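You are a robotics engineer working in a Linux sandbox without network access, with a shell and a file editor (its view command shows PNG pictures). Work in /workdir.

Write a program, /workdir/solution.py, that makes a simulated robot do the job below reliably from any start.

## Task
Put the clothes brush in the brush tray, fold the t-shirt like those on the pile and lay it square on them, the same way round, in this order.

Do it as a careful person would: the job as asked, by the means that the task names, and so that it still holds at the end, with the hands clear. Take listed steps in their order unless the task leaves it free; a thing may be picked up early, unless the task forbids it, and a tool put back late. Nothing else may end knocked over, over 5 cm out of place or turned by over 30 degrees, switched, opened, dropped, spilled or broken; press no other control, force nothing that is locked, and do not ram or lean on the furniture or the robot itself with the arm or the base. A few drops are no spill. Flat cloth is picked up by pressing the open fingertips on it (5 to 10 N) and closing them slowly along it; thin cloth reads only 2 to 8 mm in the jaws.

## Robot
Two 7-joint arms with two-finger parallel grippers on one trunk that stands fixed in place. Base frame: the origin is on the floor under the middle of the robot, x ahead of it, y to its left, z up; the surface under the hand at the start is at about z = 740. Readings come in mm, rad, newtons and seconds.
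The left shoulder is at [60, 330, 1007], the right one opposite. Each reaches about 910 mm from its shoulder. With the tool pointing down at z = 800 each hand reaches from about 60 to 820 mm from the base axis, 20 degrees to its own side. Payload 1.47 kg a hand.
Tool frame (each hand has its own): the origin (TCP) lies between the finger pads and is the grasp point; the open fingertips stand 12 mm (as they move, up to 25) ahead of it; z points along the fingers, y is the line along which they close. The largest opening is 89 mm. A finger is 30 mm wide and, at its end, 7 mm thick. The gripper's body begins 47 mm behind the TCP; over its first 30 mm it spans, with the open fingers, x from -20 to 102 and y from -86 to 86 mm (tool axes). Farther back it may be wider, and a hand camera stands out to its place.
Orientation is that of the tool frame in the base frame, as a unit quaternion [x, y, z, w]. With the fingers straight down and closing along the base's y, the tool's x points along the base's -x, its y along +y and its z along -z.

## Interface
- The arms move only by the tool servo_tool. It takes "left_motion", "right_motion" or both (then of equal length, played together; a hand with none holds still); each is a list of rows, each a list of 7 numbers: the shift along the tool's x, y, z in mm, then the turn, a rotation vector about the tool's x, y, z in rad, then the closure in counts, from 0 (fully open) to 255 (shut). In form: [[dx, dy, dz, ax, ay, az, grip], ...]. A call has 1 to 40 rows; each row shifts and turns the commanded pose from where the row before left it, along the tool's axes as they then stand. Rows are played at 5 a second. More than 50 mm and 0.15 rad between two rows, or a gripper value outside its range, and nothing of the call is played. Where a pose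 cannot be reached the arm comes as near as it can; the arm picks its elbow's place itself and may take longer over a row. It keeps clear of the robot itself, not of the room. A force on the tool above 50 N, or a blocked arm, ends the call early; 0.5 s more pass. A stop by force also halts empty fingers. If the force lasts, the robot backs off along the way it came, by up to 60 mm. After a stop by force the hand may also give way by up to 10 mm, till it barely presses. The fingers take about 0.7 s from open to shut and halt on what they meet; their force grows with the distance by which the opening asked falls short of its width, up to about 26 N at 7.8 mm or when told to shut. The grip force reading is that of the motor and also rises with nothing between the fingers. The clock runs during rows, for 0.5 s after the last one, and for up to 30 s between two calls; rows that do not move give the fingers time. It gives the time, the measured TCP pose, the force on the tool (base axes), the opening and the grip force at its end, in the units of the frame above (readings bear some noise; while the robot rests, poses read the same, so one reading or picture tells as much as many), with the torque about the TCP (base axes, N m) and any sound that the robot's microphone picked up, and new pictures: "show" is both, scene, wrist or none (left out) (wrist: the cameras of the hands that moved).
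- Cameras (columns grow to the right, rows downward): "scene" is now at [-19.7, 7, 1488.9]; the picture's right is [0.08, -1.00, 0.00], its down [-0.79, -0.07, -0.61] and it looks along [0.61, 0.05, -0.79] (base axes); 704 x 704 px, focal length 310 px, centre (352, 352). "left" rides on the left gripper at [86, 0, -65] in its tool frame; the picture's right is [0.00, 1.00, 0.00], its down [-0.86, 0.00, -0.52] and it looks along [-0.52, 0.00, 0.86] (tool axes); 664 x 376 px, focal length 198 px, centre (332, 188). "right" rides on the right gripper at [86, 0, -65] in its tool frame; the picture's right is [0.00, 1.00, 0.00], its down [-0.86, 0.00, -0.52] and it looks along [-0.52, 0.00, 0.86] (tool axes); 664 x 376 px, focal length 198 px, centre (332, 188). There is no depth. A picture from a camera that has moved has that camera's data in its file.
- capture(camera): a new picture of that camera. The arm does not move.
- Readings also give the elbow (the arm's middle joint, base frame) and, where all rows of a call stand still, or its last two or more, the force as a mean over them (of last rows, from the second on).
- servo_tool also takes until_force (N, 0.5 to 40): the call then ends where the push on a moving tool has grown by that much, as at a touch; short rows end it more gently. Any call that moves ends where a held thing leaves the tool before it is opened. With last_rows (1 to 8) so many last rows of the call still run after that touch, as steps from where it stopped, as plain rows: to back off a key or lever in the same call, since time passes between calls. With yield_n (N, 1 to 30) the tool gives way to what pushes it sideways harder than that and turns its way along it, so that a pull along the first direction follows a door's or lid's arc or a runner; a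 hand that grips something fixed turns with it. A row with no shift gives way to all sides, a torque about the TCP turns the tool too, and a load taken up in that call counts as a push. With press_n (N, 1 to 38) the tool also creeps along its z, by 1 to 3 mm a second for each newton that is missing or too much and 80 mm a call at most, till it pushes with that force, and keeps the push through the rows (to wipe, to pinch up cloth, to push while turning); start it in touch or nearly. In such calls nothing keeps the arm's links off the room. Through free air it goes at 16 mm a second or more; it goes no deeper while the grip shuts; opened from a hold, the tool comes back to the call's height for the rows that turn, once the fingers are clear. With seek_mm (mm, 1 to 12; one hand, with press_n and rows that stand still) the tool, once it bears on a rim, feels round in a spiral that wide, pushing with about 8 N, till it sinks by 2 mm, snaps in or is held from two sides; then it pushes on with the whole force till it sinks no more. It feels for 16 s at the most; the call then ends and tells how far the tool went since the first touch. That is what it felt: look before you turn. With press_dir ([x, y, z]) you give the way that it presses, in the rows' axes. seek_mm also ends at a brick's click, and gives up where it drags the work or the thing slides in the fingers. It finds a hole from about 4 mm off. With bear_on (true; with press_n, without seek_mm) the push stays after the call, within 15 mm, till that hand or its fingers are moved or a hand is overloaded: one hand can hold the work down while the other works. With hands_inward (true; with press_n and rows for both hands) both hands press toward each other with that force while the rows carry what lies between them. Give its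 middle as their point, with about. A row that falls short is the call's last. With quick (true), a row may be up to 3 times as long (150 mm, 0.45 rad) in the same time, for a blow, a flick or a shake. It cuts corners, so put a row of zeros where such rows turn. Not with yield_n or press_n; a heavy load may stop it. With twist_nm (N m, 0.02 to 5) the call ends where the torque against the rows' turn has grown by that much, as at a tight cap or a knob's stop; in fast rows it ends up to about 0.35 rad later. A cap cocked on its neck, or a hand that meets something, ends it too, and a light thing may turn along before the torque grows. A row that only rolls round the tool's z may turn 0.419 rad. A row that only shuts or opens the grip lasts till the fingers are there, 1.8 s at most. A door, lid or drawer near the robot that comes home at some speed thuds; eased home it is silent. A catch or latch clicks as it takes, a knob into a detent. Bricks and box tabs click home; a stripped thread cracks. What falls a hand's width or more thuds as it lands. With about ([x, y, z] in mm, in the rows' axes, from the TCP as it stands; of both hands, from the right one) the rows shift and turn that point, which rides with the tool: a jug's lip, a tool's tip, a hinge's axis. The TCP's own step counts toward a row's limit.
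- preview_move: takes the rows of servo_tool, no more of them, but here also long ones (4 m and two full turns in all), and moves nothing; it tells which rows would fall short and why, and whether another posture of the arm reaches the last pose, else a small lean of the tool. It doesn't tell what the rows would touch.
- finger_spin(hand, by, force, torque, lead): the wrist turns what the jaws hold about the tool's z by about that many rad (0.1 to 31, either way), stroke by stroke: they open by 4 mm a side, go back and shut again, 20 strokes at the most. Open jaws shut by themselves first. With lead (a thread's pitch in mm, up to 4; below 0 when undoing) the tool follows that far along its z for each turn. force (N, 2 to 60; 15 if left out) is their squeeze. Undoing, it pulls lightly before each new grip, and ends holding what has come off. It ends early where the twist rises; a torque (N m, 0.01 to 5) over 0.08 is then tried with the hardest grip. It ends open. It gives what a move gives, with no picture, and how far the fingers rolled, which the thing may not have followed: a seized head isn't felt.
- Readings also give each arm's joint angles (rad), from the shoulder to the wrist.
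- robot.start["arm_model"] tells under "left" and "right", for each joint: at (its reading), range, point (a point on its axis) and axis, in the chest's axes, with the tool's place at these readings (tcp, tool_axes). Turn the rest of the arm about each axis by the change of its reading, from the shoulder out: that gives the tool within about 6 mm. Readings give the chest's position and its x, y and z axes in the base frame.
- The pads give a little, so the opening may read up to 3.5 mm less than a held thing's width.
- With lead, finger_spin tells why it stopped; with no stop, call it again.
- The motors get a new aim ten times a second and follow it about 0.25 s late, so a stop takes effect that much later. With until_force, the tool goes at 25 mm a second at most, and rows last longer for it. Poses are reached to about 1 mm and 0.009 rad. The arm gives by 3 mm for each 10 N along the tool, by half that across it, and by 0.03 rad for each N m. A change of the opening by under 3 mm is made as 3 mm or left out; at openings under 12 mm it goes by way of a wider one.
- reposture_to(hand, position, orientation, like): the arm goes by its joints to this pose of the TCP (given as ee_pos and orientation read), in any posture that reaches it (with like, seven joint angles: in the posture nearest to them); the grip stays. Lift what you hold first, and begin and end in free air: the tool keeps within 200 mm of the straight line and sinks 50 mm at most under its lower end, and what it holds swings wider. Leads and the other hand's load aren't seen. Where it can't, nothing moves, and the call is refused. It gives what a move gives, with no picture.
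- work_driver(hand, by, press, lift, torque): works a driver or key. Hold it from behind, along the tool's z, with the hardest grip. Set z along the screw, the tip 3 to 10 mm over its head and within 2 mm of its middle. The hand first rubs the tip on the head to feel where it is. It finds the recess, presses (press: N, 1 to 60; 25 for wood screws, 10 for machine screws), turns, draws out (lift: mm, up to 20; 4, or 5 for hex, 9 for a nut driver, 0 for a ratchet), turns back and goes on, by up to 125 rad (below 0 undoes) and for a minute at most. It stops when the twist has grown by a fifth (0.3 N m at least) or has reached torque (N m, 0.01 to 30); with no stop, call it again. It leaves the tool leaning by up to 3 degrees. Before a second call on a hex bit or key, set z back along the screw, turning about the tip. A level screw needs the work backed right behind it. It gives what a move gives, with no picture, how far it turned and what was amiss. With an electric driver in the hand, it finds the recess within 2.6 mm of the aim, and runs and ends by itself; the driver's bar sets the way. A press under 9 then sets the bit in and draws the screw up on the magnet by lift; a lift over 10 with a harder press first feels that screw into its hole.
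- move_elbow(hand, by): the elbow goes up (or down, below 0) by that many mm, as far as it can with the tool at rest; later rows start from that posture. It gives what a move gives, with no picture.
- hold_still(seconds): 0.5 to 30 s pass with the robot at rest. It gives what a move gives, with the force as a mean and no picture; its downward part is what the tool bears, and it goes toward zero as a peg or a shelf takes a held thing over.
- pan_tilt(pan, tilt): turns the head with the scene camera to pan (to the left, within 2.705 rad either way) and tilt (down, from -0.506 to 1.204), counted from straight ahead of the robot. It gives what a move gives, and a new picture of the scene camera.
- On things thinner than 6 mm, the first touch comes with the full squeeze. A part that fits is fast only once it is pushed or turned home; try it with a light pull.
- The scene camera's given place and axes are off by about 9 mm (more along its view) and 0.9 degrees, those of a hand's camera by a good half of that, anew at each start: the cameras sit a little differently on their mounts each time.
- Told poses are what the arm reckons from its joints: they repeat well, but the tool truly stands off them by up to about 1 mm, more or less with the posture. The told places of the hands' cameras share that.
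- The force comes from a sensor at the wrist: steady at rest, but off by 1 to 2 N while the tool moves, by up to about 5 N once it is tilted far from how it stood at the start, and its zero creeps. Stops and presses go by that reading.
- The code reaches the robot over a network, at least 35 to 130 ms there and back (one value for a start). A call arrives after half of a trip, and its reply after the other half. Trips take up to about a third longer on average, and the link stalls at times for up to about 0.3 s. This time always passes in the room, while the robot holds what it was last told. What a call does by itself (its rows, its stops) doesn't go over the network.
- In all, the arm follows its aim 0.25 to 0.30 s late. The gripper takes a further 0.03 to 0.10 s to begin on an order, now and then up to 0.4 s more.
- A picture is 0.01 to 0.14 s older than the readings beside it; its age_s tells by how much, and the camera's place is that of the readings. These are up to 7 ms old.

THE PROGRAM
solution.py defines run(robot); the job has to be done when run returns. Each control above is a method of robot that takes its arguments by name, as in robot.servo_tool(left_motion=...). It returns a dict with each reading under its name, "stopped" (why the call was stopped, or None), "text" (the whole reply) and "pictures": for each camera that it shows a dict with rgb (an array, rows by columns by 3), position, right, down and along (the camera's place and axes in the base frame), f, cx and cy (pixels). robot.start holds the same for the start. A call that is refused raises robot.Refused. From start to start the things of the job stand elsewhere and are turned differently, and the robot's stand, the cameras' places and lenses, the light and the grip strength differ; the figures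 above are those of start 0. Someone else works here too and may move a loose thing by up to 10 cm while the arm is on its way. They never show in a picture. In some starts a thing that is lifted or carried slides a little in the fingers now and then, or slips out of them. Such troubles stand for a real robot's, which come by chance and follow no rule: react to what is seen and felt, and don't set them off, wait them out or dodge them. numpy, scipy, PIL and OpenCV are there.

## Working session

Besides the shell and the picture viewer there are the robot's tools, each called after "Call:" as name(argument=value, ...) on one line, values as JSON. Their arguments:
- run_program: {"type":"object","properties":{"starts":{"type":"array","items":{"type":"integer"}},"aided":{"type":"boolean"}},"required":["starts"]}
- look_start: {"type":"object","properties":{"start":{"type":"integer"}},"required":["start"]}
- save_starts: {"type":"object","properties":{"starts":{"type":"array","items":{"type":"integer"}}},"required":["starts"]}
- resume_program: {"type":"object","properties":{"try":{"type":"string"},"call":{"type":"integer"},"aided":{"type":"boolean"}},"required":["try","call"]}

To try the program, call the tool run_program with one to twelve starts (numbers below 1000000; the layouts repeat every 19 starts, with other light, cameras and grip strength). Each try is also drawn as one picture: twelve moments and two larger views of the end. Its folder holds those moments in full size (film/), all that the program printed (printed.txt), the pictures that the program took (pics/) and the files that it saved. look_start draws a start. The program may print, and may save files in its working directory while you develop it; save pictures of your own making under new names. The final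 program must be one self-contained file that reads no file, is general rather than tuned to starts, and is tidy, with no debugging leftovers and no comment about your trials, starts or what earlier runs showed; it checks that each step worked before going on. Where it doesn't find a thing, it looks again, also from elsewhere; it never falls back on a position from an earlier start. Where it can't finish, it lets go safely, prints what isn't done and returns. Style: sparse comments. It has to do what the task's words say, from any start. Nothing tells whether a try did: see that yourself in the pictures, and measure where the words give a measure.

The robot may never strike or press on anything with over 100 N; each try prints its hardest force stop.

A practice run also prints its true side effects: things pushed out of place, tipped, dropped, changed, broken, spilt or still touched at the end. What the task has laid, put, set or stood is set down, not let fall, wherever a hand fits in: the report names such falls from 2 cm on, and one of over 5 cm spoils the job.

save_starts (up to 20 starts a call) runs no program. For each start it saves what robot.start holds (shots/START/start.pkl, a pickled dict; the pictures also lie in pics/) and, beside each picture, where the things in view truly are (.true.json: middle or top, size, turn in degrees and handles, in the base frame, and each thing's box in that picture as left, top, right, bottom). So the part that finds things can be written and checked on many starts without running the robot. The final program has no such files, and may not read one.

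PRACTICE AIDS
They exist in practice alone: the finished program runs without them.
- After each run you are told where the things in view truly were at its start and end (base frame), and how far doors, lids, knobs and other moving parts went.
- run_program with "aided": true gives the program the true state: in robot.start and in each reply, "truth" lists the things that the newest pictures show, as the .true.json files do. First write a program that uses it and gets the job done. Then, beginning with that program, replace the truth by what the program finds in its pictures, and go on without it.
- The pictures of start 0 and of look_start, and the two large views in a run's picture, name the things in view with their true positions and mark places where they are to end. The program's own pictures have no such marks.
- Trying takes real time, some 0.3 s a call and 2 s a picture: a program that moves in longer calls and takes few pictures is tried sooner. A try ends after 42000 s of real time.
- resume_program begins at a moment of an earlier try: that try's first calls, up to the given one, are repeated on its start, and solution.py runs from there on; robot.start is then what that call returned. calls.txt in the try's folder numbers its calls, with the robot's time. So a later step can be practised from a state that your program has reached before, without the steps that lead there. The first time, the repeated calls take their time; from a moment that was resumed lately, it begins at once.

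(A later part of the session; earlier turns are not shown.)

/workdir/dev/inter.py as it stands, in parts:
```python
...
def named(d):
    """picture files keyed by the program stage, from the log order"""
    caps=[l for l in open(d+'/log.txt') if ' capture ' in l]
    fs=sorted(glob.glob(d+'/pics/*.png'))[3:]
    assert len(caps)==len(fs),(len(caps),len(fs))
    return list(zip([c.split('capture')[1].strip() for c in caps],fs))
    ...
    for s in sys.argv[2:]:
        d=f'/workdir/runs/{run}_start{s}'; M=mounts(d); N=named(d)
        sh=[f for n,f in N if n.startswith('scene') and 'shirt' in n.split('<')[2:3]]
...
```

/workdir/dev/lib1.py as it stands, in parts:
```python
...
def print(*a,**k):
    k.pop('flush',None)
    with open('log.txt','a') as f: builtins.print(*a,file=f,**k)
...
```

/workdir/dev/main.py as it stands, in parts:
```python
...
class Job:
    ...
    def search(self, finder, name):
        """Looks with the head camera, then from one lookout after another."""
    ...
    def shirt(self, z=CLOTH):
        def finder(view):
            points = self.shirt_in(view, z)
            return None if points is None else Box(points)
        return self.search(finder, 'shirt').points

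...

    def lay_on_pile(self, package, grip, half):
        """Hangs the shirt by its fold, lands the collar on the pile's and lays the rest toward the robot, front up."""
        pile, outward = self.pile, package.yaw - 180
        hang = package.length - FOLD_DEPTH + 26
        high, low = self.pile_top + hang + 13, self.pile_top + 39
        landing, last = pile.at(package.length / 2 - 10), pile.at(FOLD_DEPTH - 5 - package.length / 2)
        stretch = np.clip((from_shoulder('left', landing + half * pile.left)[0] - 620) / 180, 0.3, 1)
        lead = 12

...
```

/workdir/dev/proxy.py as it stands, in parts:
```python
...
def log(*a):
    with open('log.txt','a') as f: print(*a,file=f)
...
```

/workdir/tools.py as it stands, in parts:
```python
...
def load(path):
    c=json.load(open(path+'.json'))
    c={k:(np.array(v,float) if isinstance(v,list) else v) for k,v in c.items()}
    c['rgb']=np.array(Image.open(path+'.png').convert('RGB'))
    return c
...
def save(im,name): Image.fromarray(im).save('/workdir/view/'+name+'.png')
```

View /workdir/view/m.png

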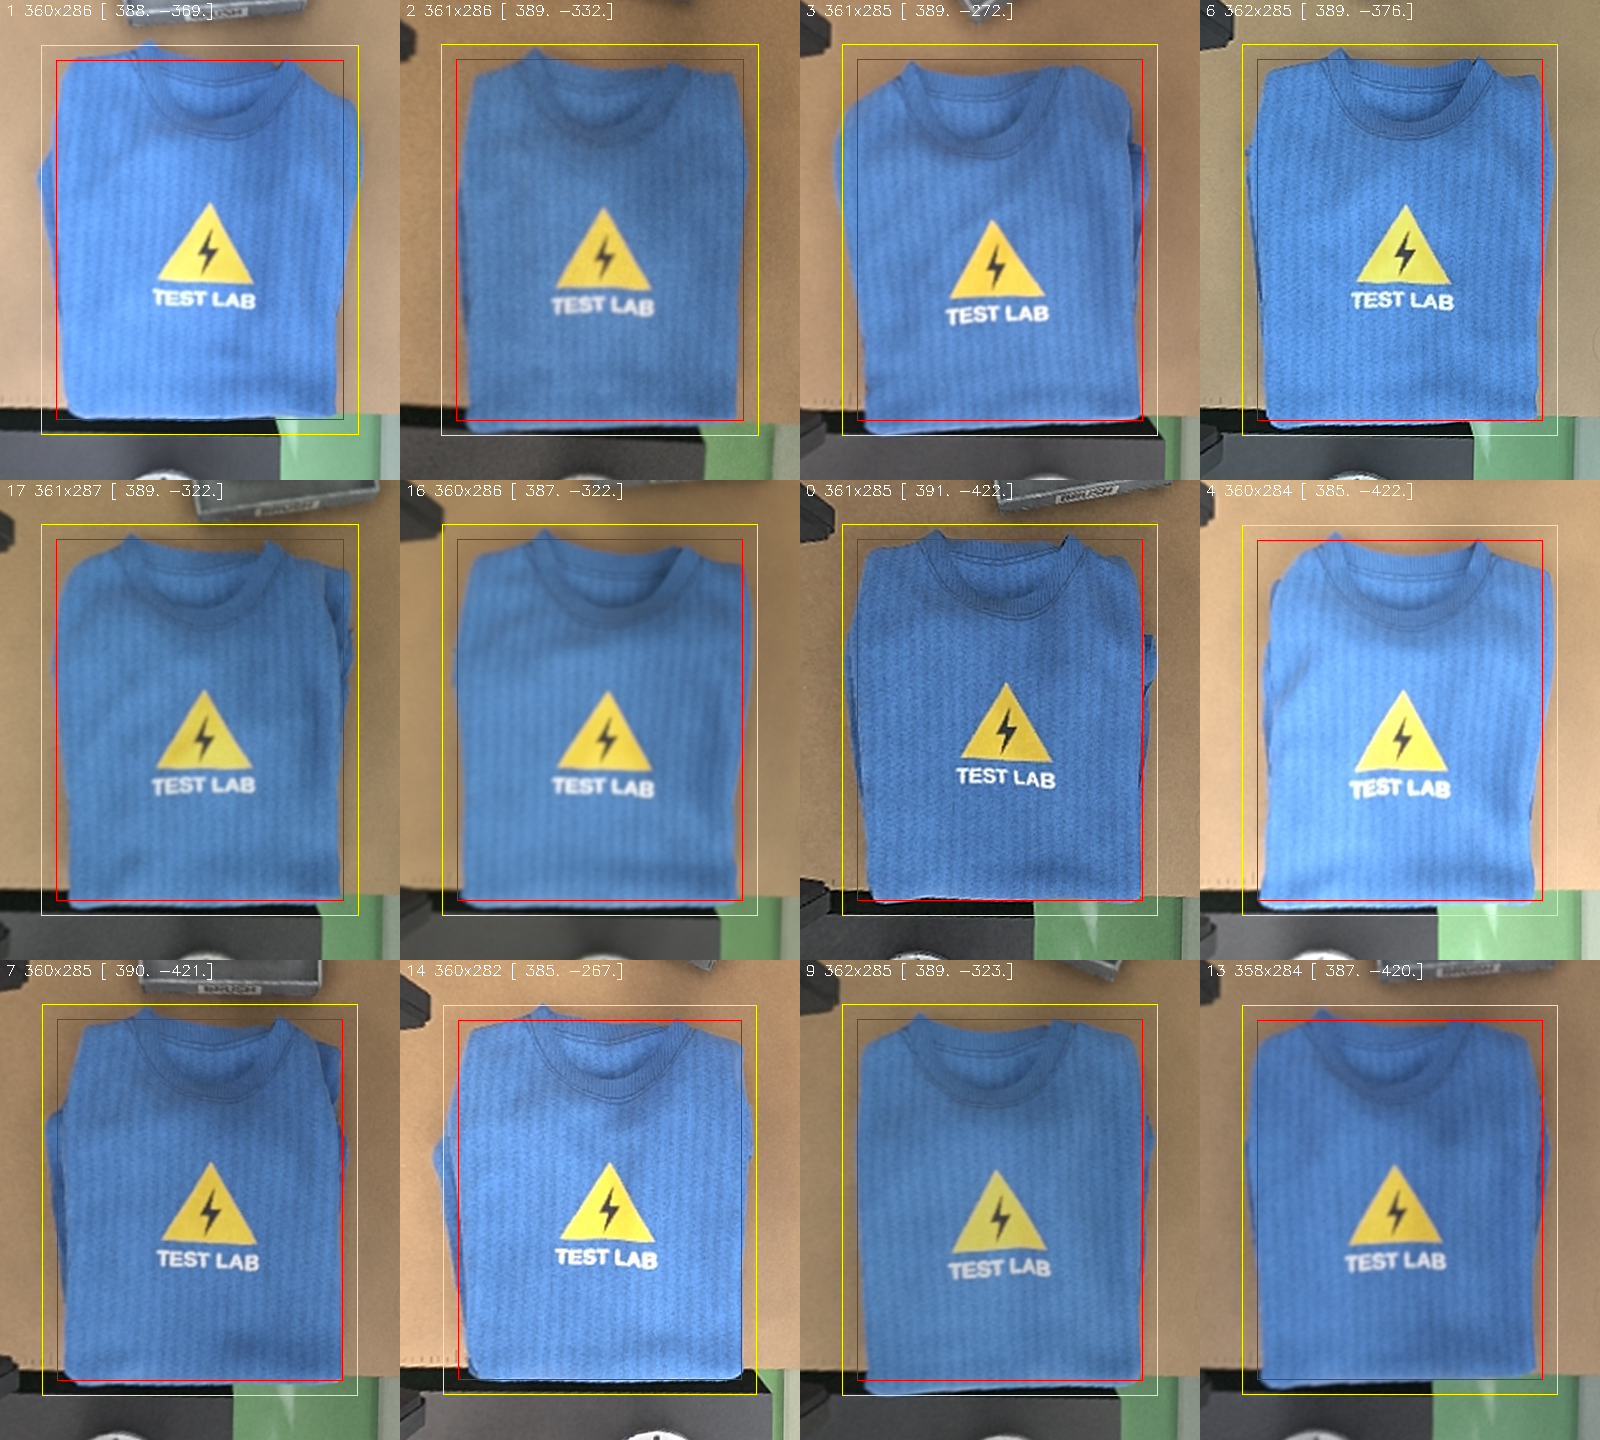

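```bash
cd /workdir/dev; cat > hang.py <<'EOF'
import sys,re,glob,ast
import numpy as np
for d in sorted(glob.glob(f'/workdir/runs/{sys.argv[1]}_start*')):
    L=open(d+'/log.txt').read().split('\n#'); H=None; out=[]
    for b in L:
        ws={w[0]:(np.array(eval(w[1])),float(w[2])) for w in re.findall(r'(left|right) p=(\[[^\]]*\]) F=\[[^\]]*\] w=([\d.]+)',b)}
        if len(ws)==2: H=ws
        m=re.search(r"TRUTH (\{'name': 'blue t-shirt.*)",b)
        if m and 'lay_on_pile' in b.split('\n')[0]:
            T=ast.literal_eval(m.group(1)); l,r=H['left'][0][:2],H['right'][0][:2]; mid=(l+r)/2; e=(l-r)/np.linalg.norm(l-r); a=np.array([e[1],-e[0]])
            f=lambda p:'(%4.0f,%4.0f,%4.0f)'%((np.array(p[:2])-mid)@a,(np.array(p[:2])-mid)@e,p[2])
            out.append(f"   z {H['left'][0][2]:.0f} neck {f(T['neck'])} hem {f(T['own_corners'][0])} {f(T['own_corners'][1])} cuffs {f(T['own_corners'][2])} {f(T['own_corners'][3])}")
    print(d.split('start')[1]); print('\n'.join(out))
EOF
python hang.py 014; python tk.py 014; cat > hangv.py <<'EOF'
from inter import *
run=sys.argv[1]; rows=[]
for s in sys.argv[2:]:
    d=f'/workdir/runs/{run}_start{s}'; N=named(d)
    fs=[f for n,f in N if 'lay_on_pile' in n]
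    ims=[]
    for f in fs[:5]:
        im=load(f[:-4])['rgb']
        if 'scene' in f:
            k=len(ims); im=im[130:400,250:470] if k==0 else im[150:420,420:640]
            im=cv2.resize(im,None,fx=376/270,fy=376/270,interpolation=cv2.INTER_CUBIC)
        else: im=im[:,130:530]
        ims.append(im)
    im=np.hstack(ims); cv2.putText(im,s,(5,25),0,.8,(255,0,0),2); rows.append(im)
save(np.vstack(rows),'m')
EOF
python hangv.py 014 1 14 4 2
```

```text
0
   z 1149 neck (  30, -18, 777) hem (  -1, 111, 828) (  -3, -94, 836) cuffs ( -20,  36, 887) (   6, -26, 872)
   z 1151 neck (  19,  10, 788) hem (  27, 112, 839) (   7, -88, 831) cuffs (  29,  -3, 869) (  33,  -7, 877)
   z 1002 neck ( 159,  -1, 758) hem ( 116, 112, 784) (  96,-113, 791) cuffs (  73, -19, 782) (  96,   9, 780)
   z 837 neck ( 324, -27, 781) hem ( 259, 110, 785) ( 207,-120, 798) cuffs ( 222, -34, 786) ( 237,   0, 794)
1
   z 1144 neck (  28, -26, 779) hem ( -11, 123, 822) (  -5, -96, 826) cuffs (  -8,  24, 880) (   4, -17, 872)
   z 1150 neck (  29,  -5, 787) hem (  33, 123, 836) (   5,-105, 822) cuffs (  -6,  15, 875) (  14, -13, 878)
   z 1003 neck ( 161, -21, 750) hem ( 120, 123, 785) ( 108,-123, 790) cuffs (  50,  -0, 785) (  78,  -7, 780)
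   z 836 neck ( 316, -41, 782) hem ( 262, 115, 784) ( 215,-143, 798) cuffs ( 202, -12, 785) ( 229, -23, 785)
13
   z 1143 neck (  29,  -5, 771) hem ( -17,  99, 827) (   4, -87, 828) cuffs ( -20,  24, 877) (  17,  -8, 866)
   z 1146 neck (  28,   9, 781) hem (  16,  75, 839) (   5, -94, 825) cuffs (  18, -12, 862) (  23,  -7, 877)
   z 1001 neck ( 168,  -9, 753) hem ( 111,  69, 782) ( 122,-112, 788) cuffs (  81, -14, 780) (  87,   0, 780)
   z 834 neck ( 319, -14, 781) hem ( 245,  69, 791) ( 245,-127, 791) cuffs ( 221, -27, 791) ( 231,  -3, 796)
14
   z 1147 neck (  27, -19, 777) hem (  -3, 121, 826) (  -2, -88, 828) cuffs (   2,  23, 882) (  16, -31, 876)
   z 1156 neck (  27,  -1, 782) hem (   7, 128, 835) (  -4, -89, 824) cuffs (  14,   3, 872) (  24,  -2, 873)
   z 1004 neck ( 163, -18, 753) hem ( 102, 125, 784) (  95,-114, 782) cuffs (  56, -10, 783) (  92,  10, 780)
   z 834 neck ( 317, -35, 782) hem ( 260, 132, 786) ( 236,-119, 789) cuffs ( 212, -20, 788) ( 237,  -4, 788)
16
   z 1148 neck (  14, -20, 788) hem ( -21,  93, 834) ( -10, -68, 840) cuffs (  -0,  23, 890) (  21, -64, 904)
   z 1155 neck (  31,  -1, 791) hem (  17,  74, 843) (  -0, -66, 835) cuffs (  -5,  31, 890) (  29, -42, 896)
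   z 1006 neck ( 168, -21, 753) hem ( 103,  79, 781) (  98, -73, 785) cuffs (  51,  22, 793) (  97, -27, 783)
   z 836 neck ( 307, -39, 781) hem ( 241,  74, 784) ( 238,-101, 791) cuffs ( 198,   9, 794) ( 219, -47, 811)
17
   z 1142 neck (   5,  -2, 784) hem ( -28,  73, 833) ( -16, -85, 827) cuffs (   2,  22, 878) (  12, -50, 891)
   z 1148 neck (  30,   9, 787) hem (  25,  64, 843) (  -3, -84, 822) cuffs (   4,  19, 873) (  22, -25, 887)
   z 1001 neck ( 163,  -6, 757) hem ( 106,  59, 786) (  93,-109, 791) cuffs (  61,   9, 783) (  79, -10, 784)
   z 834 neck ( 308, -25, 781) hem ( 246,  51, 786) ( 229,-129, 787) cuffs ( 211,  -6, 785) ( 221, -24, 794)
2
   z 1141 neck (  16,  -9, 778) hem ( -19,  72, 831) (  -7, -77, 832) cuffs (  -9,  55, 905) (   7, -53, 898)
   z 1151 neck (  21,   5, 786) hem (   3,  63, 842) (  -1, -82, 829) cuffs (  -4,  50, 904) (  21, -38, 901)
   z 1002 neck ( 160, -10, 758) hem (  92,  57, 781) ( 102, -84, 791) cuffs (  40,  29, 792) (  88,  -7, 784)
   z 835 neck ( 312, -28, 781) hem ( 234,  53, 792) ( 231, -95, 790) cuffs ( 182,  24, 788) ( 214, -27, 804)
3
   z 1144 neck (  10,   5, 786) hem ( -30, 102, 832) ( -16, -80, 835) cuffs ( -16,  33, 884) (  -1, -17, 890)
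   z 1153 neck (  22,  11, 788) hem (   8,  87, 838) ( -10, -79, 831) cuffs (  -2,   6, 870) (  22,  -0, 887)
   z 1002 neck ( 161,  -3, 760) hem (  99,  92, 786) (  99, -83, 781) cuffs (  51,  -2, 785) (  67,  11, 781)
   z 834 neck ( 306,  -6, 782) hem ( 244,  90, 783) ( 230,-104, 788) cuffs ( 205, -13, 788) ( 218,   1, 795)
4
   z 1141 neck (   9, -14, 785) hem ( -23,  60, 827) ( -13, -63, 832) cuffs (  -8,  56, 896) (  21, -59, 909)
   z 1148 neck (  28,  17, 796) hem (  10,  57, 845) ( -11, -64, 828) cuffs (   1,  45, 893) (  32, -12, 910)
   z 999 neck ( 171,  -8, 759) hem (  88,  47, 781) (  95, -75, 781) cuffs (  59,  30, 785) (  87,   2, 790)
   z 838 neck ( 303, -30, 781) hem ( 236,  36, 793) ( 223,-100, 782) cuffs ( 210,  19, 793) ( 210, -13, 810)
6
   z 1146 neck (  17, -15, 781) hem ( -17, 113, 834) (  -1, -95, 844) cuffs (  -3,  38, 895) (  16, -54, 891)
   z 1153 neck (  22,   4, 789) hem (   8,  98, 843) (   8, -95, 837) cuffs (  -4,  26, 887) (  33, -36, 892)
   z 1002 neck ( 173, -16, 750) hem ( 101,  85, 782) (  93,-109, 781) cuffs (  62,   1, 783) ( 101,  -6, 781)
   z 836 neck ( 314, -31, 781) hem ( 243,  87, 785) ( 224,-122, 793) cuffs ( 216,  -5, 784) ( 230, -17, 808)
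7
   z 1149 neck (  28, -18, 783) hem (  -6, 110, 837) (   2, -71, 832) cuffs ( -19,  43, 896) (  14, -36, 892)
   z 1153 neck (  19,  -1, 794) hem (  21,  90, 845) (  11, -77, 827) cuffs ( -12,  15, 884) (  24, -21, 900)
   z 1005 neck ( 157, -15, 759) hem ( 111,  84, 784) ( 110, -91, 790) cuffs (  56,  -3, 790) (  92, -12, 780)
   z 836 neck ( 318, -39, 781) hem ( 253,  83, 790) ( 224,-105, 792) cuffs ( 195, -17, 800) ( 216, -32, 797)
9
   z 1148 neck (  18,   1, 783) hem ( -16,  88, 838) ( -16, -87, 832) cuffs ( -16,  42, 884) (   6, -24, 900)
   z 1156 neck (  16,  13, 788) hem (  20,  62, 846) (  -9, -90, 828) cuffs ( -17,  31, 877) (  10, -15, 903)
   z 1004 neck ( 164,  -3, 754) hem ( 106,  66, 781) (  98,-105, 785) cuffs (  52, -11, 782) (  70,  -2, 781)
   z 834 neck ( 315, -15, 781) hem ( 239,  55, 781) ( 230,-118, 787) cuffs ( 202, -27, 787) ( 210, -19, 801)
  0 sep 224 neck (307, -6) corners [(-36, 131), (-34, -141), (294, 132), (297, -137)] hem [(275, 50), (269, -54)]
  1 sep 220 neck (305, -2) corners [(-36, 134), (-34, -138), (298, 123), (300, -129)] hem [(279, 34), (277, -46)]
 13 sep 218 neck (308, -10) corners [(-36, -137), (-34, 134), (298, 127), (301, -135)] hem [(273, 45), (273, -47)]
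 14 sep 225 neck (305, 1) corners [(-37, 134), (-36, -137), (291, 137), (297, -137)] hem [(272, 46), (274, -37)]
 16 sep 221 neck (304, -8) corners [(-39, 130), (-35, -137), (292, 130), (297, -131)] hem [(271, 47), (266, -37)]
 17 sep 224 neck (302, -7) corners [(-37, 131), (-33, -138), (294, -130), (294, 131)] hem [(268, 41), (267, -55)]
  2 sep 194 neck (302, -5) corners [(-38, 128), (-36, -134), (292, 132), (296, -125)] hem [(270, 41), (264, -66)]
  3 sep 198 neck (306, -13) corners [(-32, -138), (-32, 133), (297, -135), (297, 126)] hem [(275, 49), (266, -58)]
  4 sep 197 neck (301, -5) corners [(-36, 135), (-34, -136), (290, 132), (295, -131)] hem [(280, 40), (277, -33)]
  6 sep 199 neck (304, -7) corners [(-37, -134), (-37, 130), (293, 131), (296, -128)] hem [(272, 45), (255, -76)]
  7 sep 199 neck (306, -6) corners [(-36, 133), (-32, -138), (293, 131), (295, -139)] hem [(272, 45), (274, -31)]
  9 sep 199 neck (306, -3) corners [(-36, -137), (-34, 134), (294, 133), (301, -129)] hem [(273, 45), (270, -39)]
```

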